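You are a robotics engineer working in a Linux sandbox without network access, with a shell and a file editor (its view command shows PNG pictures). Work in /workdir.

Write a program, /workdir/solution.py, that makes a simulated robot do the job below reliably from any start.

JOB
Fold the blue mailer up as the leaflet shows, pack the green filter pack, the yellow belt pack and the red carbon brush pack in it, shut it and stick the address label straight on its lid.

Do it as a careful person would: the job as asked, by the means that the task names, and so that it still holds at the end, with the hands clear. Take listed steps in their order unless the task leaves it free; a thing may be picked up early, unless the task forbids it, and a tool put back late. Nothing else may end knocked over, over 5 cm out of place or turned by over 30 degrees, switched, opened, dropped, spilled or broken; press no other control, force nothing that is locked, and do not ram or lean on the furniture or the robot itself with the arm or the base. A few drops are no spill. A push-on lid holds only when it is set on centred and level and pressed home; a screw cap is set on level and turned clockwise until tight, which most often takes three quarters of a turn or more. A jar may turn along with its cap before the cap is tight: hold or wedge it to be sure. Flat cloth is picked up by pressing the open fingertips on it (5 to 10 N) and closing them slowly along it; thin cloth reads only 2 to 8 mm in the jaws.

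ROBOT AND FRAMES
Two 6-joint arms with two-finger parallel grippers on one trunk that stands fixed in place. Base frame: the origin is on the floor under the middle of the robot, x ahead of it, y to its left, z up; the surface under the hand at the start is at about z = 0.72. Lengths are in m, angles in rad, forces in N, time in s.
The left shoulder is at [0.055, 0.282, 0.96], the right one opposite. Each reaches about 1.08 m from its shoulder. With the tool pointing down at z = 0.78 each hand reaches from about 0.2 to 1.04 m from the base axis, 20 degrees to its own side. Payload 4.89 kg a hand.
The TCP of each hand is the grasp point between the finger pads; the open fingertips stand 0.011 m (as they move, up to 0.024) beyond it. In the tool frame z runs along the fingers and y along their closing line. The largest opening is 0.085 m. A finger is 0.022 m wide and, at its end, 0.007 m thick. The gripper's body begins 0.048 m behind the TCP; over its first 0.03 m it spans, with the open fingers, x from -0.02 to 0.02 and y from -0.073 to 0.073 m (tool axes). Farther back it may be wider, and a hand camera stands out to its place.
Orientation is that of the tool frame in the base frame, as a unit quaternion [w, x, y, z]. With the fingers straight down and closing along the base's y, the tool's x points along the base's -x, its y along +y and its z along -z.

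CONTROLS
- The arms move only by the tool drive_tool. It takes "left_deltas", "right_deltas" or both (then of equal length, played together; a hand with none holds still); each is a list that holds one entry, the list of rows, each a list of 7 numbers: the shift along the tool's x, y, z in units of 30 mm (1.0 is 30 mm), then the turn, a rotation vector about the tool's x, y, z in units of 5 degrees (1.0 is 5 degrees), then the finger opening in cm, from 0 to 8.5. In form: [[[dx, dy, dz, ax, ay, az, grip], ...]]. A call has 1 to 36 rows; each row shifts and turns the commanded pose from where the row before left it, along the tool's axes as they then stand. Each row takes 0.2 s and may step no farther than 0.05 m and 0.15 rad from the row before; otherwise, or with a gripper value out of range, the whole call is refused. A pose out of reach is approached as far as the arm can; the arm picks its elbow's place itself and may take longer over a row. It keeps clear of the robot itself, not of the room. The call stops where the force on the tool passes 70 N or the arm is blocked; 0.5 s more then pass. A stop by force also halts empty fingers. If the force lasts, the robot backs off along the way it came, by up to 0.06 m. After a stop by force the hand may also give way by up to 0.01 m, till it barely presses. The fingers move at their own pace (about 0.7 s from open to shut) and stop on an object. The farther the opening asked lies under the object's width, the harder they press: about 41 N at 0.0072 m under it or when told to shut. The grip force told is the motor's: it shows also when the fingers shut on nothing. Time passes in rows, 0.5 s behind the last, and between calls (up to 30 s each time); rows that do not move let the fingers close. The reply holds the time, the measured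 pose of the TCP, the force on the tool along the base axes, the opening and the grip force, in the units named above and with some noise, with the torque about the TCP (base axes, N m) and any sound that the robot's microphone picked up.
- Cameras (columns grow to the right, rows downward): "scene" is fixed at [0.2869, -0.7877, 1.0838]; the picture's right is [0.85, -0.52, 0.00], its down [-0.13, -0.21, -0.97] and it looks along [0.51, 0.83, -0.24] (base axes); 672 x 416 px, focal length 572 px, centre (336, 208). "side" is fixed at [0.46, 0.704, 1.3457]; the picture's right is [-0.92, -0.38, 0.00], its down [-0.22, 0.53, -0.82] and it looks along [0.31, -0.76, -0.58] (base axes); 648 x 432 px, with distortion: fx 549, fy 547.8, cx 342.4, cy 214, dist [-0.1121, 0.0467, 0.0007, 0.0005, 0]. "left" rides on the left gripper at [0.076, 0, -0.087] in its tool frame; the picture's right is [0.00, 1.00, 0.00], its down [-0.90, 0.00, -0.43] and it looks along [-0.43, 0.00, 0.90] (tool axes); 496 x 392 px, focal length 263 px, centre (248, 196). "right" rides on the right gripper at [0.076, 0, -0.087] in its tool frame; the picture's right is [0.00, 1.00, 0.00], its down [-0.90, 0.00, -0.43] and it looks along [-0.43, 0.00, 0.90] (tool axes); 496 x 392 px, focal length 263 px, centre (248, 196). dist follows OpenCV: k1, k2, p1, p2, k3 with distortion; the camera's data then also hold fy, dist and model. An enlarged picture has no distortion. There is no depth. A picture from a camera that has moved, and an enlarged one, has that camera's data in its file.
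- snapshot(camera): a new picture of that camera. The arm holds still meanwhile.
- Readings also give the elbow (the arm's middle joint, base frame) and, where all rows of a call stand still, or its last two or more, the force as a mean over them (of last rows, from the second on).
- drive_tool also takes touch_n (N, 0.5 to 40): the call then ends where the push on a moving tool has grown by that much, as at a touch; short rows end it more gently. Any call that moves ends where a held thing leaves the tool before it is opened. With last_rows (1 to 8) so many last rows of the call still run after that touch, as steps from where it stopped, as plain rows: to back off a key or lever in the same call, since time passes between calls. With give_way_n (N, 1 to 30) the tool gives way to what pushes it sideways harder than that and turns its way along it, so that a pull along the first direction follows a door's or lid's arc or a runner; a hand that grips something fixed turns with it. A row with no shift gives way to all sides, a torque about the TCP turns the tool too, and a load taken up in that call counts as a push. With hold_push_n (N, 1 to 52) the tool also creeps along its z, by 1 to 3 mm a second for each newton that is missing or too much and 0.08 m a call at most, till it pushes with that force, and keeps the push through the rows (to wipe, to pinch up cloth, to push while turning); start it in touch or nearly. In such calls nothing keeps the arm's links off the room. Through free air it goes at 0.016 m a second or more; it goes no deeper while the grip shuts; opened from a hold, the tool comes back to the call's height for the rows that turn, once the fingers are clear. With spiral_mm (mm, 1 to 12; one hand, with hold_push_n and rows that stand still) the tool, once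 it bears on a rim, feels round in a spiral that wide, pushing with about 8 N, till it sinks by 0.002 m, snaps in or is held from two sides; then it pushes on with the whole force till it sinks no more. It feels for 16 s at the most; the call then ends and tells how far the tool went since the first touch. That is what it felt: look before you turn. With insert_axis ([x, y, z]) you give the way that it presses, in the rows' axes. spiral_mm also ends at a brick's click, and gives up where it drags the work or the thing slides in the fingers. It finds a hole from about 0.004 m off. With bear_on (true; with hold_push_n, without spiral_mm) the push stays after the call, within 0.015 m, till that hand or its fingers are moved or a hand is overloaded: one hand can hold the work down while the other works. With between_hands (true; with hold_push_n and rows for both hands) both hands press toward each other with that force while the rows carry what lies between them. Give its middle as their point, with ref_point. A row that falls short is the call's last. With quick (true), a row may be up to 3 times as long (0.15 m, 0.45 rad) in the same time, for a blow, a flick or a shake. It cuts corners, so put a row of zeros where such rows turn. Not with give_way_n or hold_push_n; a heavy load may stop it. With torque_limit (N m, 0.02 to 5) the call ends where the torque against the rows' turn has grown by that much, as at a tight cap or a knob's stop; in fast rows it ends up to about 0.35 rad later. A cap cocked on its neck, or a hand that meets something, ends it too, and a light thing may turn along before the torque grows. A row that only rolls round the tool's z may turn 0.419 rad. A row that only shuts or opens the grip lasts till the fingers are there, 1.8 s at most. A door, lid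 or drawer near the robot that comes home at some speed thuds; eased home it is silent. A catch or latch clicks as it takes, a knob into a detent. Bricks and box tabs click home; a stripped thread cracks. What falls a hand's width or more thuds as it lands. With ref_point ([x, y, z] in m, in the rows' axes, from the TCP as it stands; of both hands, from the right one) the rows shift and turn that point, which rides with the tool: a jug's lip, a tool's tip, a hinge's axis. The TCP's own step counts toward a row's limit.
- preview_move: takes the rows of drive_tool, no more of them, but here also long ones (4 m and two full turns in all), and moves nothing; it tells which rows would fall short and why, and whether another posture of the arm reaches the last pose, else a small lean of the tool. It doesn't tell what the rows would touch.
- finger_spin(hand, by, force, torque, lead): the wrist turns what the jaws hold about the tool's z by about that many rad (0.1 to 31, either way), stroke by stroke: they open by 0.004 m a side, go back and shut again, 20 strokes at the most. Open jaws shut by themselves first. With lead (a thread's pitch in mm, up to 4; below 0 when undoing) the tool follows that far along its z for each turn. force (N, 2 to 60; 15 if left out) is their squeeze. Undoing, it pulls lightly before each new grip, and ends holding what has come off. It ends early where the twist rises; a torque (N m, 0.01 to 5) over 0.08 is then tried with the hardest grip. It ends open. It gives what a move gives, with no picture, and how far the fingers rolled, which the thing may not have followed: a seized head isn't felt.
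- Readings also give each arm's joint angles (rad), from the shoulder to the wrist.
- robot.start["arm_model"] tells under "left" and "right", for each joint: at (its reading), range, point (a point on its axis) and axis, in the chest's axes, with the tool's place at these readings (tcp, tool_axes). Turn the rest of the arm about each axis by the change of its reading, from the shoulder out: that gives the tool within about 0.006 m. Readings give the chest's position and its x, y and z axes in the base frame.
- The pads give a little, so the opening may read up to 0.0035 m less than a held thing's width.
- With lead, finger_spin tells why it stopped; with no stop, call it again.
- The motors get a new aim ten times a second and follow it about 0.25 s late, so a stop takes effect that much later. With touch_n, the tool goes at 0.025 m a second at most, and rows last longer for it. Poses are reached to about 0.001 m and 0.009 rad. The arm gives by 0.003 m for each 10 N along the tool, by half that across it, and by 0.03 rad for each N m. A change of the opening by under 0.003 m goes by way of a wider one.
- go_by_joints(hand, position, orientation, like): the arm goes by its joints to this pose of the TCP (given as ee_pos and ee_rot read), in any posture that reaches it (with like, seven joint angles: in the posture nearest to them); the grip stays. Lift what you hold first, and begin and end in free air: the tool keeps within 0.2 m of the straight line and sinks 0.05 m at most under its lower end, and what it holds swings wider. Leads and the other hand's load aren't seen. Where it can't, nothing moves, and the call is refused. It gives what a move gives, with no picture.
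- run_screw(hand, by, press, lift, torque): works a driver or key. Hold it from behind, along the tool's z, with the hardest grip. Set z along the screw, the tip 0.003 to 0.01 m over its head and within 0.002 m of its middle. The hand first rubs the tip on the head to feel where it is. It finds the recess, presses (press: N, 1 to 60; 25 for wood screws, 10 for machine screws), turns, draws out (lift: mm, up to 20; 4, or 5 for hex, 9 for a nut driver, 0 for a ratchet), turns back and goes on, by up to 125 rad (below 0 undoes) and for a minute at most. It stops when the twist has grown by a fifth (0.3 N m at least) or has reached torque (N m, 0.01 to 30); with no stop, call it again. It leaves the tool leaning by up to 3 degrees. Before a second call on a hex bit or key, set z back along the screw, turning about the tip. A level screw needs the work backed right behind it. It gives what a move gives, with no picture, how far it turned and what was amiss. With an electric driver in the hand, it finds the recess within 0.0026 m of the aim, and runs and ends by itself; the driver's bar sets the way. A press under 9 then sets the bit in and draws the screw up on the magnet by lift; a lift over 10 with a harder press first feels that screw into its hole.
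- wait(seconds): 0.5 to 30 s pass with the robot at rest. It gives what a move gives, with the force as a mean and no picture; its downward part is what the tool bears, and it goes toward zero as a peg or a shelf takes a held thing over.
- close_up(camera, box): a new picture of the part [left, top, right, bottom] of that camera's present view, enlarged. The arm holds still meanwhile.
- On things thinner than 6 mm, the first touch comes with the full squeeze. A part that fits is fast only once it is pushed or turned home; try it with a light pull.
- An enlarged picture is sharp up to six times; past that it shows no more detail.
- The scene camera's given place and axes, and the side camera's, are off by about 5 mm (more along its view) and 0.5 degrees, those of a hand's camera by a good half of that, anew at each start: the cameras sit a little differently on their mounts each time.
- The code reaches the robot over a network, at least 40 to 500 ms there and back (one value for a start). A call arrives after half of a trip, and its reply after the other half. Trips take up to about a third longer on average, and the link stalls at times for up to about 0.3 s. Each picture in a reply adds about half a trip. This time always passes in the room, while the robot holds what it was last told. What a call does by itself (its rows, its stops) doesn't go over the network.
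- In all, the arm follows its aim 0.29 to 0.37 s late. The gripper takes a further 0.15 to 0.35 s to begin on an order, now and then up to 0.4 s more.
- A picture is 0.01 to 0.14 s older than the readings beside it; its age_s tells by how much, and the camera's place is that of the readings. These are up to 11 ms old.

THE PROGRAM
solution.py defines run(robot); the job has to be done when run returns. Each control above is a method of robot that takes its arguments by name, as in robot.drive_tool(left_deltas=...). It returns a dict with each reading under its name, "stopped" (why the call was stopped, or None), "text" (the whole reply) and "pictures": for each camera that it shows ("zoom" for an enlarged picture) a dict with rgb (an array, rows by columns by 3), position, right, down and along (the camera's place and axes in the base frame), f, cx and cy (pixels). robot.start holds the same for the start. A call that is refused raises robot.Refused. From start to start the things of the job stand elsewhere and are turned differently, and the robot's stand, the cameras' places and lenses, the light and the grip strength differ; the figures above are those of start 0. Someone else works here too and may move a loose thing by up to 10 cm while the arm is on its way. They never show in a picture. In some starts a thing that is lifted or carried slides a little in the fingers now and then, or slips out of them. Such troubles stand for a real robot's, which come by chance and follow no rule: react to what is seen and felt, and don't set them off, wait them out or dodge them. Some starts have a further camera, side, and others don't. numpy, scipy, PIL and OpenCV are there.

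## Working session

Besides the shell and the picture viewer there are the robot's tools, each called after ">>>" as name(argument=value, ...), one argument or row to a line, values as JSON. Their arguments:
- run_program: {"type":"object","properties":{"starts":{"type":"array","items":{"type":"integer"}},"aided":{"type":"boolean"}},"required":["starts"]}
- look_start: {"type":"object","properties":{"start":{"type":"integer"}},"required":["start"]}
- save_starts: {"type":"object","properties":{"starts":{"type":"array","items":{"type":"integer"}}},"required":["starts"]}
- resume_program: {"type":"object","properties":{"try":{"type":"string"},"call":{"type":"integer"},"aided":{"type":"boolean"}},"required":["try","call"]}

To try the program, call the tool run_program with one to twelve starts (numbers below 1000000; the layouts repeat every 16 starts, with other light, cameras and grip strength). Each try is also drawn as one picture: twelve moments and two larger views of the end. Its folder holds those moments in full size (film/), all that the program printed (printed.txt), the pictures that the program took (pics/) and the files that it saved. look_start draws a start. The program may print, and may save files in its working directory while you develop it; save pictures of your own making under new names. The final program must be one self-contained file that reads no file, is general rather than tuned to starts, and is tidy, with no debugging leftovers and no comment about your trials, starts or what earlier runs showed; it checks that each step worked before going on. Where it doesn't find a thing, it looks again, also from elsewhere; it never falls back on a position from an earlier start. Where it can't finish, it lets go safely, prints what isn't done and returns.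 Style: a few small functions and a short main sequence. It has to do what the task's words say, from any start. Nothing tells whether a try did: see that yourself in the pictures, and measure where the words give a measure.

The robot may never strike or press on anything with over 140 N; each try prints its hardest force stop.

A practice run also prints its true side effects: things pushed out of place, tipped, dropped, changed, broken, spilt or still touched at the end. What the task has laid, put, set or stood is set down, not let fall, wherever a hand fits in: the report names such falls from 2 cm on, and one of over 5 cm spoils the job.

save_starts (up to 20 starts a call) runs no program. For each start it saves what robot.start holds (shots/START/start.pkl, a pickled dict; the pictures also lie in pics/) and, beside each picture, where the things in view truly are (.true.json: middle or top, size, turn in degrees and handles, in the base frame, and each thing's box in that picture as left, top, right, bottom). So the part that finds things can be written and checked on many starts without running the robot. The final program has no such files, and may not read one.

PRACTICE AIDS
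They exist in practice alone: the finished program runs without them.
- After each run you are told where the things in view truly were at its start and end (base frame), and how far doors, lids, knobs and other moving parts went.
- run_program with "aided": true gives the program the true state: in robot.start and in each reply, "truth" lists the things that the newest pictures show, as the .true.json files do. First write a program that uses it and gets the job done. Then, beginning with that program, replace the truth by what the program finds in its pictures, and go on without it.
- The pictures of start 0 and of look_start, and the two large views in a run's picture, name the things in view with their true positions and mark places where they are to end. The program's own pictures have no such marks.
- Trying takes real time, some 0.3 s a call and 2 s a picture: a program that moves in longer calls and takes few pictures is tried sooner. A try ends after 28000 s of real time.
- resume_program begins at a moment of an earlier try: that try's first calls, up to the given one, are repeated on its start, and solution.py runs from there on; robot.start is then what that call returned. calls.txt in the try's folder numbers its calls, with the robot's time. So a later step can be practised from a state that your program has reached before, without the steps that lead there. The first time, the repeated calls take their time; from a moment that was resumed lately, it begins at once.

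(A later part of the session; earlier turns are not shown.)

View /tmp/m.png

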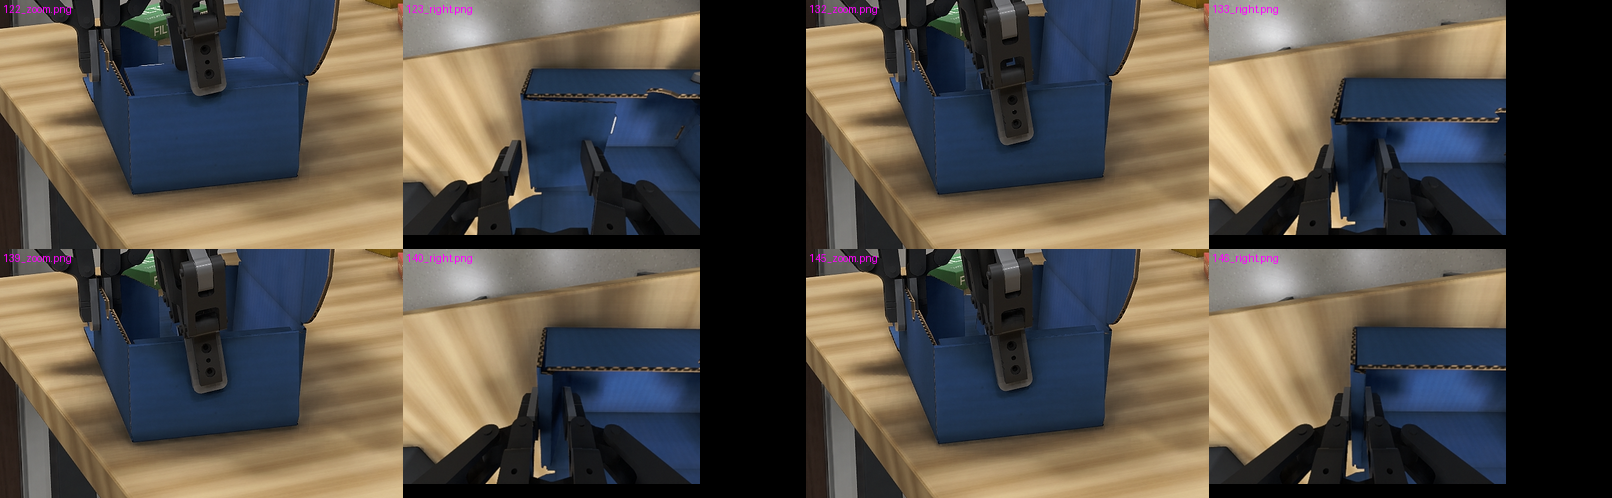

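```bash
cd /workdir && wc -l src/*.py && cat src/a_base.py src/b_vision.py
```

```text
  195 src/a_base.py
  227 src/b_vision.py
  103 src/c_motion.py
   77 src/d_survey.py
   67 src/e_slide.py
  192 src/f_fold.py
   98 src/g_pack.py
   86 src/h_shut.py
   54 src/i_label.py
   26 src/z_main.py
 1125 total
"""Fold the blue mailer, pack it, shut it and stick the address label on its lid.

Lengths are in mm, angles in degrees. A pose is that of the fingertips. Unless another frame
is given it is in the mailer's frame: origin on the table under the middle of its floor,
u toward the lid, v to the left, z up. A side is +1 for left and -1 for right.
"""
import re
from typing import NamedTuple

import cv2
import numpy as np
from scipy.ndimage import map_coordinates
from scipy.spatial.transform import Rotation

LEFT, RIGHT = 1, -1
SIDES = (LEFT, RIGHT)
HAND = {LEFT: "left", RIGHT: "right"}
TABLE_HEIGHT = 720.0
ramp = np.interp


class Trouble(Exception):
    """A step has not worked."""


# ---------------------------------------------------------------- geometry

def vec(*values):
    return np.array(values, float)


def sin(angle):
    return np.sin(np.radians(angle))


def cos(angle):
    return np.cos(np.radians(angle))


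def rot_u(a):
    return np.array([[1, 0, 0], [0, cos(a), -sin(a)], [0, sin(a), cos(a)]])


def rot_v(a):
    return np.array([[cos(a), 0, sin(a)], [0, 1, 0], [-sin(a), 0, cos(a)]])


def rot_z(a):
    return np.array([[cos(a), -sin(a), 0], [sin(a), cos(a), 0], [0, 0, 1]])


def wrap(angle, period=360):
    return (angle + period / 2) % period - period / 2


def span(start, end, step):
    return np.linspace(start, end, int(np.ceil(abs(end - start) / step)) + 1)


def lean(u=0, v=0, roll=0):
    """Tool axes: fingers down, rolled about the vertical, the wrist leaning toward +u and +v."""
    return rot_u(-v) @ rot_v(u) @ rot_z(roll) @ np.diag([-1.0, 1.0, -1.0])


def finger_reach(gap):
    """How far the fingertips stand beyond the TCP."""
    return ramp(gap, [0, 20, 40, 60, 85], [23.8, 23.8, 22.4, 19, 10.7])


class Pose(NamedTuple):
    tip: np.ndarray
    axes: np.ndarray
    gap: float = 0
    step: float = 45  # the longest row on the way here

    def by(self, u, v, z):
        return self._replace(tip=self.tip + (u, v, z))

    def back(self, length):
        return self._replace(tip=self.tip - length * self.axes[:, 2])

    def open(self, gap):
        return self._replace(gap=gap)

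    def slow(self, step):
        return self._replace(step=step)

    def turned(self, centre, turn):
        return self._replace(tip=centre + turn @ (self.tip - centre), axes=turn @ self.axes)

    def tcp(self):
        return self.back(finger_reach(self.gap)).tip


class Frame(NamedTuple):
    """An upright frame, given in the robot's base frame."""
    x: float
    y: float
    z: float
    yaw: float

    def world(self, points):
        return np.asarray(points) @ rot_z(self.yaw).T + self[:3]

    def local(self, points):
        return (np.asarray(points) - self[:3]) @ rot_z(self.yaw)

    def shifted(self, u, v, z=0, yaw=0):
        return Frame(*self.world((u, v, z)), self.yaw + yaw)

    def world_pose(self, pose):
        return pose._replace(tip=self.world(pose.tip), axes=rot_z(self.yaw) @ pose.axes)

    def local_pose(self, pose):
        return pose._replace(tip=self.local(pose.tip), axes=rot_z(-self.yaw) @ pose.axes)


# ---------------------------------------------------------------- the things of the job

CARD = 3.0
WALL_U, WALL_V, RIM = 53.7, 98.5, 66.7  # creases round the floor, height of the walls
PACKS = {"green": (82, 50, 18), "red": (58, 36, 18), "yellow": (86, 42, 17)}
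LABEL, FEEDER, FEEDER_OFFSET = (70, 90), (118, 120, 75), 48


def rectangle(u0, u1, v0, v1):
    return [(u0, v0), (u1, v0), (u1, v1), (u0, v1)]


def anticlockwise(outline):
    points = np.array(outline, np.float32)
    points = points if cv2.contourArea(points, oriented=True) > 0 else points[::-1]
    return np.c_[points, np.zeros(len(points))]


def cut_blank():
    """Each panel of the flat blank: its parent, its crease (0: at u, 1: at v), its outline."""
    ear = np.array([(57.3, 95.7), (57.3, 141), (61, 144.7), (99, 144.7), (113.5, 120), (114.7, 95.7)])
    wing = np.array([(120, 87.5), (126, 105), (137, 120), (163, 142.5), (194.5, 142.5), (214, 87.5)])
    tuck = [(221.5, -83), (261, -83), (274, -78), (279, -65), (279, 65), (274, 78), (261, 83), (221.5, 83)]
    panels = {"floor": (None, 0, 0, rectangle(-WALL_U, WALL_U, -WALL_V, WALL_V)),
              "front": ("floor", 0, -WALL_U, rectangle(-116.7, -WALL_U, -95.7, 95.7)),
              "back": ("floor", 0, WALL_U, rectangle(WALL_U, 117.5, -95.7, 95.7)),
              "lid": ("back", 0, 117.5, rectangle(117.5, 221.5, -87.5, 87.5)),
              "tuck": ("lid", 0, 221.5, tuck)}
    for s, name in HAND.items():
        panels[name + " front ear"] = ("front", 1, s * 95.7, ear * (-1, s))
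        panels[name + " back ear"] = ("back", 1, s * 95.7, ear * (1, s))
        panels[name + " wing"] = ("lid", 1, s * 87.5, wing * (1, s))
        panels[name + " outer"] = ("floor", 1, s * WALL_V, rectangle(-55.3, 55.3, s * WALL_V, s * 162.2))
        panels[name + " top"] = (name + " outer", 1, s * 162.2, rectangle(-51, 51, s * 162.2, s * 168.8))
        panels[name + " inner"] = (name + " top", 1, s * 168.8, rectangle(-48.3, 48.3, s * 168.8, s * 230.5))
    return {name: (*panel[:3], anticlockwise(panel[3])) for name, panel in panels.items()}


PANELS = cut_blank()


def folded(angles):
    """Turn and shift that bring each panel's middle plane from the flat blank to its place."""
    places = {None: (np.eye(3), vec(0, 0, CARD / 2))}
    for name, (parent, axis, at, _) in PANELS.items():
        angle = angles.get(name, 0) * np.sign(at)
        turn, pivot = rot_u(angle) if axis else rot_v(-angle), np.eye(3)[axis] * at
        outer, shift = places[parent]
        places[name] = outer @ turn, outer @ (pivot - turn @ pivot) + shift
    return places


def mailer_faces(angles):
    places, half = folded(angles), vec(0, 0, CARD / 2)
    return [face @ places[name][0].T + places[name][1] for name, (*_, outline) in PANELS.items()
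            for face in (outline + half, outline[::-1] - half)]


def flat_face(length, width):
    return anticlockwise(rectangle(-length / 2, length / 2, -width / 2, width / 2))


def block_faces(length, width, height):
    foot = flat_face(length, width)
    top = foot + (0, 0, height)
    return [top] + [np.array([foot[i - 1], foot[i], top[i], top[i - 1]]) for i in range(4)]


def gripper_parts(gap):
    """Corners of convex pieces that enclose the two fingers and the body, from the fingertips."""
    def piece(sections):
        return np.array([(x, y, -h) for xs, ys, h in sections for x in xs for y in ys])
    inner, pad, link = gap / 2 - 1, (-12, 12), (-21, 21)
    parts = [piece([(pad, (inner, inner + 10), -2), (pad, (inner, inner + 18), 8), (pad, (inner, inner + 20), 42)]),
             piece([(link, (inner - 3, 36 + 0.42 * gap), 36), (link, (0, 66 + 0.13 * gap), 66), (link, (0, 70), 108)])]
    return parts + [part * (1, -1, 1) for part in parts] + [piece([((-56, 101), (-45, 45), h) for h in (88, 320)])]


# ---------------------------------------------------------------- vision

COLOURS = {  # hue, how far off it may be, least and most saturation, least value
    "blue": (218, 22, 0.3, 1, 0.08), "green": (135, 45, 0.22, 1, 0.1), "red": (0, 15, 0.4, 1, 0.15),
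    "yellow": (49, 12, 0.6, 1, 0.25), "white": (0, 180, 0, 0.2, 0.5)}
MOUNT_SPREAD = vec(3, 3, 3, 0.3, 0.3, 0.3)
COARSE = 6


def contours(mask):
    return cv2.findContours(mask, cv2.RETR_EXTERNAL, cv2.CHAIN_APPROX_SIMPLE)[0]


def closed(mask):
    return cv2.morphologyEx(mask.astype(np.uint8), cv2.MORPH_CLOSE, cv2.getStructuringElement(cv2.MORPH_ELLIPSE, (9, 9)))


def with_glare(mask, glare):
    """Convex patches of the mask, each joined by the glare that borders on it."""
    joined = closed(mask | (glare & (cv2.distanceTransform(1 - mask, cv2.DIST_L2, 3) < 120)))
    count, labels = cv2.connectedComponents(joined)
    coloured = np.bincount(labels[mask > 0], minlength=count) > 100 + 0.1 * np.bincount(labels.ravel())
    filled = np.zeros_like(mask)
    for contour in contours(coloured[labels].astype(np.uint8)):
        cv2.fillConvexPoly(filled, cv2.convexHull(contour), 1)
    return filled


class View:
    """A hand camera's picture at twice its size, with what the grippers hide marked off."""

    def __init__(self, picture, side, mount, hands):
        self.side, self.mount = side, mount
        self.place = 1000 * np.array(picture["position"], float)
        self.axes = np.array([picture[key] for key in ("right", "down", "along")], float)
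        self.focal, self.centre = 2 * picture["f"], 2 * vec(picture["cx"], picture["cy"]) - 0.5
        smooth = cv2.GaussianBlur(picture["rgb"].astype(np.float32) / 255, (0, 0), 0.6)
        self.rgb = cv2.resize(smooth, None, fx=2, fy=2)
        self.hsv = cv2.cvtColor(self.rgb, cv2.COLOR_RGB2HSV)
        self.seen = np.ones(self.rgb.shape[:2], np.uint8)
        for owner, pose in hands.items():
            for part in gripper_parts(pose.gap)[:4 if owner == side else None]:
                corners = self.project(pose.tip + part @ pose.axes.T).clip(-9999, 9999).astype(np.int32)
                cv2.fillConvexPoly(self.seen, cv2.convexHull(corners), 0)
        self.seen = cv2.erode(self.seen, np.ones((13, 13), np.uint8), borderValue=0)
        self.maps = {}

    def camera(self, mount=None):
        """Place and axes, put right for the way the camera sits on its mount."""
        mount = self.mount if mount is None else mount
        return self.place + mount[:3] @ self.axes, Rotation.from_rotvec(np.radians(mount[3:])).as_matrix() @ self.axes

    def project(self, points, mount=None):
        place, axes = self.camera(mount)
        local = (points - place) @ axes.T
        return self.centre + self.focal * local[:, :2] / np.maximum(local[:, 2:], 10)

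    def on_level(self, pixels, z):
        place, axes = self.camera()
        rays = np.c_[(pixels - self.centre) / self.focal, np.ones(len(pixels))] @ axes
        return place + rays * (z - place[2]) / np.minimum(rays[:, 2:], -0.05)

    def mask(self, colour):
        """Where the colour is, the distance to its border, and a coarse vote for or against it."""
        if colour not in self.maps:
            hue, slack, pale, strong, dark = COLOURS[colour]
            h, s, v = cv2.split(self.hsv)
            mask = closed((abs(wrap(h - hue)) <= slack) & (s >= pale) & (s <= strong) & (v >= dark))
            if colour in PACKS:
                mask = with_glare(mask, (v > 0.85) & ((s < 0.15) | (abs(wrap(h - hue - 5)) <= 0.7 * slack)))
            elif colour == "white":
                cv2.drawContours(mask, contours(mask), -1, 1, -1)
            border = cv2.distanceTransform(1 - mask, cv2.DIST_L2, 5) - cv2.distanceTransform(mask, cv2.DIST_L2, 5)
            vote = cv2.blur((2.0 * mask - 1) * self.seen, (COARSE, COARSE))[::COARSE, ::COARSE]
            self.maps[colour] = mask, cv2.GaussianBlur(border, (0, 0), 1), vote
        return self.maps[colour]

    def patches(self, colour, z):
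        """Middle, area and direction of each patch of the colour, taken to lie at the height z."""
        for contour in contours(self.mask(colour)[0] * self.seen):
            if cv2.contourArea(contour) > 150:
                outline = self.on_level(contour[:, 0], z)[:, :2].astype(np.float32)
                middle, _, angle = cv2.minAreaRect(outline)
                yield middle, cv2.contourArea(outline), angle

    def draw(self, faces, shrink=1):
        """Silhouette of the faces, their corners in the picture, and which of them look this way."""
        corners = np.split(self.project(np.vstack(faces)), np.cumsum([len(face) for face in faces])[:-1])
        facing = [cv2.contourArea(polygon.astype(np.float32), oriented=True) < 0 for polygon in corners]
        canvas = np.zeros_like(self.seen[::shrink, ::shrink])
        for polygon, shown in zip(corners, facing):
            if shown:
                cv2.fillPoly(canvas, [(polygon * 16 / shrink).astype(np.int32)], 1, shift=4)
        return canvas, corners, facing

    def outline(self, faces):
        """Weights that turn the faces' corners into points along the seen part of the silhouette."""
        canvas, corners, facing = self.draw(faces)
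        first, weights = 0, []
        for polygon, shown in zip(corners, facing):
            for i in range(len(polygon) * shown):
                edge = polygon[i] - polygon[i - 1]
                length = np.hypot(*edge)
                share = (np.arange(4, min(length, 2000) - 3, 8) / max(length, 1))[:, None]
                points = polygon[i - 1] + share * edge
                beyond = sum(sample(canvas, points + vec(-edge[1], edge[0]) / max(length, 1) * out) for out in (3, 7, 11))
                share = share[(beyond == 0) & (sample(self.seen, points) > 0)]
                rows = np.zeros((len(share), sum(map(len, faces))))
                rows[:, [first + i, first + (i - 1) % len(polygon)]] = np.hstack([share, 1 - share])
                weights.append(rows)
            first += len(polygon)
        return np.vstack(weights + [np.zeros((0, first))])


def sample(image, pixels, order=0, beyond="constant"):
    return map_coordinates(image, pixels.T[::-1], order=order, mode=beyond)


def placed(faces):
    """A shape whose four parameters are the frame that these faces stand in."""
    return lambda x: [Frame(*x).world(face) for face in faces]


def cover(views, colour, faces):
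    """Coarse pixels of the silhouette that have the colour, less those that do not."""
    return sum((view.draw(faces, COARSE)[0] * view.mask(colour)[2]).sum() for view in views)


def climb(views, colour, shape, x, steps):
    """Step the parameters, ever more finely, while that covers the colour better."""
    x = np.array(x, float)
    best = cover(views, colour, shape(x))
    for scale in (4, 2, 1):
        moves = [sign * scale * row for row in np.diag(steps) if row.any() for sign in (1, -1)]
        for _ in range(15):
            score, k = max((cover(views, colour, shape(x + move)), k) for k, move in enumerate(moves))
            if score <= best:
                break
            best, x = score, x + moves[k]
    return best, x


def refine(views, colour, shape, x, spread, calibrate=False):
    """Fit the shape's silhouette to the colour's border; also gives the share of it that matches.

    The spread tells how far each parameter may be off. With calibrate the mounts are fitted too.
    """
    n, mounts = len(x), {view.side: view.mount for view in views} if calibrate else {}
    guess = np.concatenate([x, [0], *mounts.values()])
    spread = np.concatenate([spread, [2], *[MOUNT_SPREAD] * len(mounts)])
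    x = guess.astype(float)

    def misses(x):
        corners, trial = np.vstack(shape(x[:n])), dict(zip(mounts, x[n + 1:].reshape(-1, 6)))
        return np.concatenate([sample(view.mask(colour)[1], view.project(rim @ corners, trial.get(view.side)), 1, "nearest")
                               for view, rim in zip(views, rims)]) - x[n]

    for tolerance in (10, 5, 2.5, 1.5):
        rims = [view.outline(shape(x[:n])) for view in views]
        for _ in range(3):
            miss = misses(x)
            slopes = np.stack([(misses(x + 0.05 * row) - miss) / 0.05 for row in np.diag(spread)], 1)
            weighted = slopes.T / (1 + (miss / tolerance) ** 2) ** 2 / 9
            x -= spread * np.linalg.solve(weighted @ slopes + np.eye(len(x)), weighted @ miss + (x - guess) / spread)
    for mount, fitted in zip(mounts.values(), x[n + 1:].reshape(-1, 6)):
        mount[:] = fitted
    return x[:n], np.count_nonzero(abs(misses(x)) < 3) / max(len(miss), 12)


def find(views, colour, faces, z, areas, turns, allowed=lambda frame: True):
    """Frames, the best first, in which the faces explain a patch of the colour."""
    shape, top, found = placed(faces), z + np.vstack(faces)[:, 2].max(), []
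    for view in views:
        for middle, area, angle in view.patches(colour, top):
            if areas[0] < area < areas[1] and allowed(Frame(*middle, z, angle)):
                step = np.sqrt(areas[1]) / 60
                fits = [climb(views, colour, shape, (*middle, z, angle + turn), (step, step, 0, 2)) for turn in turns]
                found.append(max(fits, key=lambda fit: fit[0]))
    for _, x in sorted(found, key=lambda fit: -fit[0]):
        x, match = refine(views, colour, shape, x, (10, 10, 0.5, 10))
        if match > 0.55:
            yield Frame(*x[:3], wrap(x[3]))


def find_blank(views):
    return next(find(views, "blue", mailer_faces({}), TABLE_HEIGHT, (15000, 150000), range(0, 360, 45)), None)


def find_pack(views, colour, z, allowed):
    length, width, height = PACKS[colour]
    areas = (0.3 * length * width, 2.5 * length * width)
    return next(find(views, colour, block_faces(length, width, height), z, areas, (0, 90), allowed), None)


def find_label(views, z, allowed):
    """The label's frame on its feeder, u from the free edge toward the dark feeder."""
    area = LABEL[0] * LABEL[1]
    for frame in find(views, "white", [flat_face(*LABEL)], z, (0.4 * area, 1.6 * area), (0, 90), allowed):
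        for label in (frame, frame.shifted(0, 0, 0, 180)):
            top = label.world([(u, v, 0) for u in span(44, 90, 8) for v in span(-45, 45, 10)])
            dark = [sample(view.hsv[..., 2], pixels)[sample(view.seen, pixels) > 0] < 0.4
                    for view in views for pixels in [view.project(top)]]
            if np.concatenate(dark + [np.zeros(3)]).mean() > 0.7:
                return label._replace(yaw=wrap(label.yaw))
    return None


def find_table_edge(views, box):
    """A frame on the table's edge before the blank, u pointing onto the table."""
    warmth = [np.maximum(view.rgb[..., 0] - view.rgb[..., 2], 0) for view in views]
    depths = span(-280, -40, 2)
    grid = np.array([(u, v, 0) for u in depths for v in span(-400, 400, 10)])

    def drop(turn):
        total = 0
        for view, warm in zip(views, warmth):
            pixels = view.project(box.shifted(0, 0, 0, turn).world(grid))
            wood, seen = (sample(image, pixels).reshape(len(depths), -1) for image in (warm, view.seen))
            total = total + ((wood[2:] - wood[:-2]) * seen[2:] * seen[:-2]).sum(1)
        return total.max(), depths[total.argmax() + 1], turn

    strength, depth, turn = max(map(drop, span(-48, 48, 0.5)))
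    if strength < 3:
        raise Trouble("the table's edge was not found")
    return box.shifted(0, 0, 0, turn).shifted(depth, 0)
```

```bash
cd /workdir && cat src/c_motion.py src/d_survey.py
```

```text
# ---------------------------------------------------------------- motion

ROW_TURN = 0.14
SHOULDER, ARM_REACH, WRIST = vec(60, 420, 960), 905, 266  # the left arm's; the wrist lies behind the fingertips


def overreach(side, wrist):
    return np.linalg.norm(wrist - SHOULDER * (1, side, 1)) - ARM_REACH


def stepped(start, path):
    """The path cut into poses that lie one row apart."""
    poses = []
    for end in path:
        turn = Rotation.from_matrix(start.axes.T @ end.axes).as_rotvec()
        shift = end.tcp() - start.tcp()
        count = int(max(1, np.ceil(np.linalg.norm(shift) / end.step), np.ceil(np.linalg.norm(turn) / ROW_TURN)))
        for share in np.arange(1, count + 1) / count:
            axes = start.axes @ Rotation.from_rotvec(turn * share).as_matrix()
            poses.append(end._replace(tip=start.tcp() + shift * share + axes[:, 2] * finger_reach(end.gap), axes=axes))
        start = end
    return poses


def rows_for(start, poses):
    rows = []
    for a, b in zip([start] + poses, poses):
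        turn = Rotation.from_matrix(a.axes.T @ b.axes).as_rotvec(degrees=True)
        rows.append([float(x) for x in (*a.axes.T @ (b.tcp() - a.tcp()) / 30, *turn / 5, b.gap / 10)])
    return rows


class Cell:
    """The robot, and what is known about the things before it."""

    def __init__(self, robot):
        self.robot, self.reading, self.heard = robot, robot.start, ""
        self.aim = {side: self.hand(side) for side in SIDES}
        self.mounts = {side: np.zeros(6) for side in SIDES}
        self.box = self.table = self.label = None
        self.angles, self.packs = {}, {}

    def gap(self, side):
        return float(np.clip(1000 * self.reading[HAND[side] + "_finger_gap"], 0, 85))

    def force(self, side):
        return np.array(self.reading[HAND[side] + "_ft_force"], float)

    def hand(self, side, gap=None):
        """The measured pose in the base frame."""
        gap = self.gap(side) if gap is None else gap
        axes = Rotation.from_quat(np.roll(self.reading[HAND[side] + "_ee_rot"], -1)).as_matrix()
        return Pose(1000 * np.array(self.reading[HAND[side] + "_ee_pos"]) + axes[:, 2] * finger_reach(gap), axes, gap)

    def where(self, side, frame=None):
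        return (frame or self.box).local_pose(self.aim[side]).slow(45)

    def settle(self, *sides):
        """Take the measured pose as the commanded one: after a stop, or in free air."""
        for side in sides:
            self.aim[side] = self.hand(side, self.aim[side].gap)

    def move(self, side, *path, **options):
        return self.move_both({side: path}, **options)

    def move_both(self, paths, frame=None, rest=0, **options):
        """Follow the paths together and rest for some rows; False if a touch has ended it."""
        paths = {side: [(frame or self.box).world_pose(pose) for pose in path] for side, path in paths.items()}
        for _ in range(12):
            paths = {side: stepped(self.aim[side], path) for side, path in paths.items()}
            count, rest = max(map(len, paths.values())) + rest, 0
            paths = {side: path + path[-1:] * (count - len(path)) for side, path in paths.items()}
            rows = {HAND[side] + "_deltas": [rows_for(self.aim[side], path[:36])] for side, path in paths.items()}
            self.reading = self.robot.drive_tool(**rows, **options)
            self.heard += "".join(line for line in self.reading["text"].splitlines() if line.startswith("heard"))
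            stop = self.reading["stopped"] or ""
            row = re.search(r"row (\d+)", stop)
            done = int(row[1]) if row else min(count, 36)
            self.aim.update({side: path[done - 1] for side, path in paths.items()})
            if stop:
                self.settle(*paths)
                if "as much as was asked" in stop:
                    return False
                if "left the tool" not in stop:
                    self.settle(*SIDES)
                    raise Trouble(stop)
                done -= 1
            if done == count:
                return True
            paths = {side: path[done:] for side, path in paths.items()}
        raise Trouble("a move was stopped again and again")

    def views(self, *sides, pictures=None):
        hands = {side: self.hand(side) for side in SIDES}
        return [View((pictures or self.robot.snapshot(camera=HAND[side])["pictures"])[HAND[side]], side, self.mounts[side], hands)
                for side in sides]

    def look_from(self, poses, frame=None):
        self.move_both({side: [pose] for side, pose in poses.items()}, frame, rest=1)
        self.settle(*poses)
        return self.views(*poses)


# ---------------------------------------------------------------- looking round

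def lookout(side, which=0):
    """Places over the table from which a hand's camera sees the mailer and its own side."""
    tip, axes = [((-40, 185, 255), (0, 12, 0)), ((20, 170, 250), (0, 8, -90)), ((70, 260, 270), (-25, 0, 0)),
                 ((-70, 330, 300), (-10, -10, 0))][which]
    return Pose(vec(*tip) * (1, side, 1), lean(axes[0], side * axes[1], side * axes[2]), 85)


def look_round(cell, which, frame):
    return cell.look_from({side: lookout(side, which) for side in SIDES}, frame)


def on_table(cell):
    def allowed(frame):
        u, v, _ = cell.table.local(frame[:3])
        return -10 < u < 520 and abs(v) < 540
    return allowed


def locate_blank(cell, views):
    ahead = Frame((cell.aim[LEFT].tip[0] + cell.aim[RIGHT].tip[0]) / 2, 0, TABLE_HEIGHT, 0)
    for which in (0, 2, 3, None):
        cell.box = find_blank(views)
        if cell.box:
            return
        if which is not None:
            views = look_round(cell, which, ahead)
    raise Trouble("the mailer was not found")


def calibrate(cell, views, height_spread):
    """Fit the flat blank's place together with the way the hand cameras sit on their mounts."""
    x, match = refine(views, "blue", placed(mailer_faces({})), cell.box, (10, 10, height_spread, 5), calibrate=True)
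    if match < 0.7:
        raise Trouble("the mailer does not lie as it was first seen")
    cell.box = Frame(*x)


def survey(cell):
    """Find the blank, the table's edge and the loose things."""
    locate_blank(cell, cell.views(*SIDES, pictures=cell.robot.start["pictures"]))
    near = look_round(cell, 0, cell.box._replace(yaw=np.clip(cell.box.yaw, -15, 15)))
    square = cell.box._replace(yaw=find_table_edge(near, cell.box).yaw)
    views = near + look_round(cell, 1, square) + look_round(cell, 2, square)
    calibrate(cell, views, 1)
    cell.table = find_table_edge(near, cell.box)
    for _ in range(2):
        cell.label = cell.label or find_label(views, cell.box.z + FEEDER[2], on_table(cell))
        cell.packs = {colour: cell.packs.get(colour) or find_pack(views, colour, cell.box.z, on_table(cell)) for colour in PACKS}
        if cell.label and all(cell.packs.values()):
            return
        views = look_round(cell, 3, square)
    raise Trouble("the label or a pack was not found")


def measure(cell, expected=None):
    """Bring the hands up and fit the mailer's place and its creases to what their cameras see.

    The creases that have just been worked on are tried at all angles, not only the expected ones.
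    """
    views = look_round(cell, 0, cell.box)
    cell.angles.update(expected or {})
    names = list(cell.angles)

    def shape(x):
        return placed(mailer_faces(dict(zip(names, x[4:]))))(x[:4])

    x = vec(*cell.box, *cell.angles.values())
    for _ in range(2):
        for name, angle in (expected or {}).items():
            trials = [x + (trial - x) * (np.arange(len(x)) == 4 + names.index(name)) for trial in (angle, *range(-20, 111, 10))]
            x = max(trials, key=lambda t: cover(views, "blue", shape(t)) - 0.3 * abs(t[4 + names.index(name)] - angle))
        _, x = climb(views, "blue", shape, x, (2, 2, 0, 1, *[0] * len(names)))
    x, match = refine(views, "blue", shape, x, (10, 10, 0.1, 5, *[5] * len(names)))
    cell.box, cell.angles = Frame(*x[:4]), dict(zip(names, x[4:]))
    return match
```

```bash
cd /workdir && cat src/e_slide.py src/f_fold.py
```

```text
# ---------------------------------------------------------------- sliding the blank to the table's edge

EDGE_U = -87  # where the table's edge is to lie, so that a finger gets under the front wall
BLANK = [(-117, 221, 145), (-56, 56, 234), (221, 279, 83)]  # rectangles: u from, u to, half width
ELBOWROOM = [(-130, 130, 285)]
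STRETCHES = [vec(110, 390, 200), vec(90, 105, 505)]  # the wrist's farthest places while folding


def clearance(frame, rectangles, points):
    u, v, _ = frame.local(points).T
    return min(np.max([u0 - u, u - u1, abs(v) - half], 0).min(initial=999) for u0, u1, half in rectangles)


def between(start, end, share):
    return Frame(*(start + share * vec(end.x - start.x, end.y - start.y, 0, wrap(end.yaw - start.yaw))))


def glide(start, end, step):
    """Frames on the way from one to the other; the blank's sides move by about a step between them."""
    length = np.hypot(end.x - start.x, end.y - start.y) + 2.4 * abs(wrap(end.yaw - start.yaw))
    return [between(start, end, share) for share in span(0, 1, step / max(length, step))[1:]]


def workplace(cell):
    """The place on the table's edge that is clearest of the feeder and the packs, and easy to reach."""
    feeder = cell.label.world([(u, v, 0) for u in span(-35, 107, 15) for v in span(-60, 60, 15)])
    packs = np.vstack([np.zeros((0, 3))] + [pack.world(flat_face(*PACKS[colour][:2]))
                                           for colour, pack in cell.packs.items() if pack])

    def cost(place):
        way = glide(cell.box, place, 20)
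        stretch = max(overreach(side, place.world(wrist * (1, side, 1))) for side in SIDES for wrist in STRETCHES)
        lacks = (15 - min(clearance(frame, BLANK, feeder) for frame in way), 10 - clearance(place, ELBOWROOM, feeder),
                 10 - min(clearance(frame, BLANK, packs) for frame in way), 25 - clearance(place, BLANK, packs), stretch)
        return np.maximum(lacks, 0) @ (10, 10, 1, 1, 2) + 0.2 * stretch + abs(place.yaw - cell.table.yaw)

    return min((cell.table.shifted(-EDGE_U, v, 0, turn) for v in span(-180, 180, 10) for turn in (-5, 0, 5)), key=cost)


def drag(cell, goal):
    """Press a fingertip of each hand on the blank and carry it along."""
    tips = {side: Pose(vec(0, side * 135, CARD), lean(-8, side * 8)) for side in SIDES}
    cell.move_both({side: [tip.by(0, 0, 50), tip.by(0, 0, 4).slow(15)] for side, tip in tips.items()})
    cell.move_both({side: [tip.by(0, 0, 4)] for side, tip in tips.items()}, rest=5, hold_push_n=10)
    cell.settle(*SIDES)
    table = np.mean([cell.aim[side].tip[2] for side in SIDES]) - CARD - 1.5
    held = {side: cell.where(side) for side in SIDES}
    way = glide(cell.box, goal, 7)
    cell.move_both({side: [frame.world_pose(pose) for frame in way] for side, pose in held.items()},
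                   Frame(0, 0, 0, 0), rest=1, hold_push_n=10)
    cell.settle(*SIDES)
    cell.box = goal._replace(z=table)
    cell.move_both({side: [cell.where(side).by(0, 0, 40)] for side in SIDES})


def slide_to_edge(cell):
    goal = workplace(cell)
    for excess in (0, 0.6, 0.6, 0.6, 0.3, 0.3):  # the card lags behind the fingers
        drag(cell, between(cell.box, goal, 1 + excess))
        measure(cell)
        u, v, _ = goal.local(cell.box[:3])
        if abs(u) < 6 and abs(v) < 15 and abs(wrap(cell.box.yaw - goal.yaw)) < 3:
            calibrate(cell, look_round(cell, 0, cell.box) + look_round(cell, 1, cell.box), 0.1)
            return
    raise Trouble("the blank did not slide to the table's edge")


# ---------------------------------------------------------------- folding the tray

FINGER_END = np.array([(x, side * y, -h) for x in (-11, 11) for side in SIDES for y, h in ((6.5, 0), (12, 7))])


def pushing(point, push, along, axes):
    """The shut fingers with their foremost corner behind this point of a panel's middle plane."""
    corners = FINGER_END @ axes.T
    touch = np.average(corners, 0, np.exp(corners @ push))
    return Pose(point - push * ((corners @ push).max() + CARD / 2) - along * (touch @ along), axes)


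def hold_down(cell, side, u, v, axes, gap, hover=25):
    """Pin the card to the table with two open fingertips, at about 25 N."""
    touch = Pose(vec(u, v, CARD + 11 * abs(axes[2, 0]) + (gap / 2 + 6) * abs(axes[2, 1])), axes, gap)
    cell.move(side, touch.by(0, 0, hover), touch.by(0, 0, 6), touch.by(0, 0, -12).slow(3), rest=1)


def rise(cell, side, height):
    cell.move(side, cell.where(side).by(0, 0, height))


def overfold(cell, side, pose):
    """Press a wall down until the fingertips are really at the pose, and let the crease set."""
    extra = 4
    for _ in range(4):
        cell.move(side, pose.by(0, 0, -extra).slow(3), rest=2)
        short = cell.box.local(cell.hand(side).tip)[2] - pose.tip[2]
        if short < 0.8:
            break
        extra += min(1.3 * short, 6)
    cell.move(side, pose.by(0, 0, -extra), rest=7)


def wall_grip(side):
    return Pose(vec(-WALL_U, side * 50, 33), lean(0, side * 15, -side * 90))


def grip_wall(cell, side):
    """Hold the mailer by its front wall."""
    grip = wall_grip(side)
    cell.move(side, grip.by(0, side * 15, 60).open(45), *map(grip.open, (45, 20, 20, 10, 0, 0)), rest=3)
    if not 0.8 < cell.gap(side) < 6:
        raise Trouble("the front wall is not in the fingers")


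def release_wall(cell, side):
    grip = wall_grip(side).open(35)
    cell.move(side, *[grip] * 4, grip.by(0, side * 18, 70))


def tilt(cell, side, about_v, start, end, step):
    """Roll the mailer, held by its front wall, about a line on the table."""
    poses = [wall_grip(side).turned(vec(0, about_v, 0), rot_u(-side * angle)) for angle in span(start, end, step)]
    cell.move(side, *poses, rest=2 * (end > 0))


def under_front(angle):
    axes = lean(ramp(angle, [45, 100], [-45, 0]), -8)
    push, along = vec(sin(angle), 0, cos(angle)), vec(-cos(angle), 0, sin(angle))
    hinge = vec(-WALL_U, -50, CARD / 2) - push * CARD / 2 + 11 * axes[:, 0]
    if angle < 45:
        return Pose(hinge + 63 * along + 18 * axes[:, 2], axes)
    return Pose(hinge + 45 / sin(max(angle, 90)) * along, axes)


def fold_front(cell):
    """Lift the overhanging front wall from below and fold it far over, so that it springs back upright."""
    hold_down(cell, LEFT, 64, 25, lean(0, 35, -90), 65)
    below, above = under_front(-5), Pose(vec(-9, -50, 47), lean(0, -8), 0, 6)
    cell.move(RIGHT, below.by(-35, 0, 120), below.by(-35, 0, 0), *map(under_front, span(-5, 130, 7)), above, rest=1)
    overfold(cell, RIGHT, above.by(3, 0, -11.5))
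    upright = under_front(95)
    cell.move(RIGHT, above, *map(under_front, span(130, 95, 10)), upright.by(-25, 0, 0).slow(8), upright.by(-25, 0, 50))
    rise(cell, LEFT, 130)
    measure(cell, {"front": 87, "left front ear": -15, "right front ear": -15})


def under_lid(angle, radius=181, v=60):
    axes = lean(ramp(angle, [10, 70], [-5, 10]), ramp(angle, [100, 130], [50, 45]))
    push, along = vec(-sin(angle), 0, cos(angle)), vec(cos(angle), 0, sin(angle))
    pose = pushing(vec(WALL_U, v, CARD / 2) + radius * along, push, along, axes)
    return pose.by(*-push * ramp(angle, [0, 90], [16, 0]))


def raise_lid(cell):
    """Tilt the blank to get a finger under the tuck, and swing the lid up on the back wall."""
    under, out = under_lid(16, v=64), under_lid(35, v=150)
    cell.move(LEFT, Pose(vec(100, 150, 130), under.axes), under.by(0, 70, 90))
    grip_wall(cell, RIGHT)
    tilt(cell, RIGHT, -165, 0, 17, 3)
    cell.move(LEFT, under.by(0, 50, 0), under.slow(12), rest=1)
    tilt(cell, RIGHT, -165, 17, 0, 3)
    release_wall(cell, RIGHT)
    hold_down(cell, RIGHT, -8, -20, lean(-13), 80, hover=85)
    cell.move(LEFT, *[under_lid(angle, v=ramp(angle, [16, 45], [64, 56])) for angle in span(16, 94, 6)], rest=4)
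    cell.move(LEFT, *[under_lid(angle, v=56) for angle in span(94, 35, 12)], out, out.by(-80, 50, 80))
    rise(cell, RIGHT, 100)
    measure(cell, {"back": 55})


def fold_back(cell):
    """Fold the back wall far over; the finger moves down from the tuck onto the wall itself."""
    hold_down(cell, RIGHT, 0, -215, lean(0, 0, 90), 65)
    behind = [under_lid(angle) for angle in span(cell.angles["back"] - 15, 70, 8)]
    over = [*map(under_lid, span(70, 132, 6)), *[under_lid(133, r, ramp(r, [76, 165], [30, 60])) for r in span(181, 76, 18)]]
    cell.move(LEFT, behind[0].by(-50, 130, 70), behind[0].by(0, 80, 0), *behind, *over, rest=1)
    overfold(cell, LEFT, under_lid(152, 60, 30))
    cell.move(LEFT, *over[::-1], over[0].by(0, 70, 20), over[0].by(-100, 140, 20))
    rise(cell, RIGHT, 110)
    measure(cell, {"back": 86, "left back ear": -15, "right back ear": -15})


def behind_ear(wall, side, angle):
    """The wall is +1 for the back and -1 for the front."""
    along, push = vec(-wall * sin(angle), side * cos(angle), 0), vec(-wall * cos(angle), -side * sin(angle), 0)
    if wall > 0:
        stages = [-15, 5, 25, 45, 105, 125, 145, 162]
        axes = lean(ramp(angle, stages, [10, -3, -13, -20, -20, -25, -30, -33]),
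                    side * ramp(angle, stages, [54, 50, 50, 45, 45, 35, 26, 24]))
        radius, height = ramp(angle, [-15, 25], [36, 39]), 19
    else:
        axes, radius, height = lean(ramp(angle, [0, 90], [-10, 0]), side * 8), 32, 36
    pose = pushing(vec(wall * WALL_U, side * 95.7, 0) + radius * along, push, along, axes)
    return pose.by(0, 0, height - pose.tip[2])


def fold_ears(cell, side):
    def sweep(wall, start, end, step):
        return [behind_ear(wall, side, angle) for angle in span(start, end, step)]

    grip_wall(cell, -side)
    inward, outward = sweep(1, -28, 170, 9), sweep(1, 170, 70, 14)
    cell.move(side, inward[0].by(-20, side * 50, 50), inward[0].by(0, side * 30, 5), *inward, rest=8)
    cell.move(side, *outward, outward[-1].by(-25, side * 40, 60))
    inward, outward = sweep(-1, -35, 170, 10), sweep(-1, 170, 75, 14)
    cell.move(side, inward[0].by(0, 0, 50), *inward, rest=8)
    cell.move(side, *outward, outward[-1].by(0, 0, 60))
    release_wall(cell, -side)
    measure(cell, {HAND[side] + " front ear": 85, HAND[side] + " back ear": 85})


def right_back_wall(cell, side):
    """Push the lid forward from behind, so that the back wall stays upright."""
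    def at(u, v, z, step=45):
        return Pose(vec(u, side * v, z), lean(-10, side * 10), 0, step)

    cell.move(side, at(0, 190, 245), at(140, 170, 245), at(140, 60, 245), at(140, 60, 200), at(51, 60, 208, 12),
              at(51, 60, 208), at(88, 60, 208, 12), at(88, 60, 250), at(0, 190, 250))


def under_side(side, angle):
    axes = lean(ramp(angle, [20, 75], [-45, -8]), side * ramp(angle, [15, 50, 100], [0, 15, 5]))
    radius, behind = ramp(angle, [15, 40, 65, 100], [112, 120, 118, 110]), ramp(angle, [20, 100], [10, 8])
    return Pose(vec(ramp(angle, [50, 95], [-39, -8]), side * (WALL_V + radius * cos(angle) + behind * sin(angle)),
                    CARD / 2 + radius * sin(angle) - behind * cos(angle)), axes)


def over_side(side, angle):
    """The inner finger turns the inner wall down while the outer finger comes to lie outside."""
    axes, gap = lean(-8, side * ramp(angle, [110, 150], [5, 0])), ramp(angle, [110, 165], [0, 50])
    touch = vec(-6, side * (93 + 47 * cos(angle) + 2 * sin(angle)), 65.2 + 47 * sin(angle) - 2 * cos(angle))
    return Pose(touch + side * axes[:, 1] * (gap / 2 + 6.5), axes, gap)


def astride(side, gap, height=32):
    return Pose(vec(-6, side * (101.5 - gap / 2), height), lean(-8), gap)


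def fold_side(cell, side):
    """Raise the side flap, roll it over the ears, pinch it flat and press its tabs home."""
    grip_wall(cell, -side)
    if cell.angles["back"] < 87:
        right_back_wall(cell, side)
    under = under_side(side, 12)
    cell.move(side, under.by(-55, 0, 80))
    tilt(cell, -side, -side * WALL_V, 0, 9.5, 2)
    cell.move(side, under.by(-45, 0, 0), under.slow(10), rest=1)
    tilt(cell, -side, -side * WALL_V, 9.5, 0, 2)
    cell.move(side, *[under_side(side, angle) for angle in span(12, 100, 5)],
              *[over_side(side, angle) for angle in span(110, 180, 5)], rest=2)
    pinch = [astride(side, gap, min(32, 11 + gap)) for gap in (45, 40, 35, 30, 25, 21, 18, 15, 12, 9, 7) for _ in range(2)]
    cell.move(side, astride(side, 50).slow(7), *pinch, rest=2)
    cell.move(side, astride(side, 9, 18).open(0), rest=4)
    top = Pose(vec(-6, side * 93.5, 74), lean(-8))
    cell.move(side, *[astride(side, gap, 18) for gap in (14, 14, 14, 20, 25)], astride(side, 25, 80), *[top.by(0, 0, 6)] * 3)
    cell.move(side, top, top.by(0, 0, -18).slow(3), rest=2)
    cell.move(side, top, top.by(-10, side * 40, 60))
    release_wall(cell, -side)
    measure(cell, {HAND[side] + part: 90 for part in (" outer", " top", " inner")})
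```

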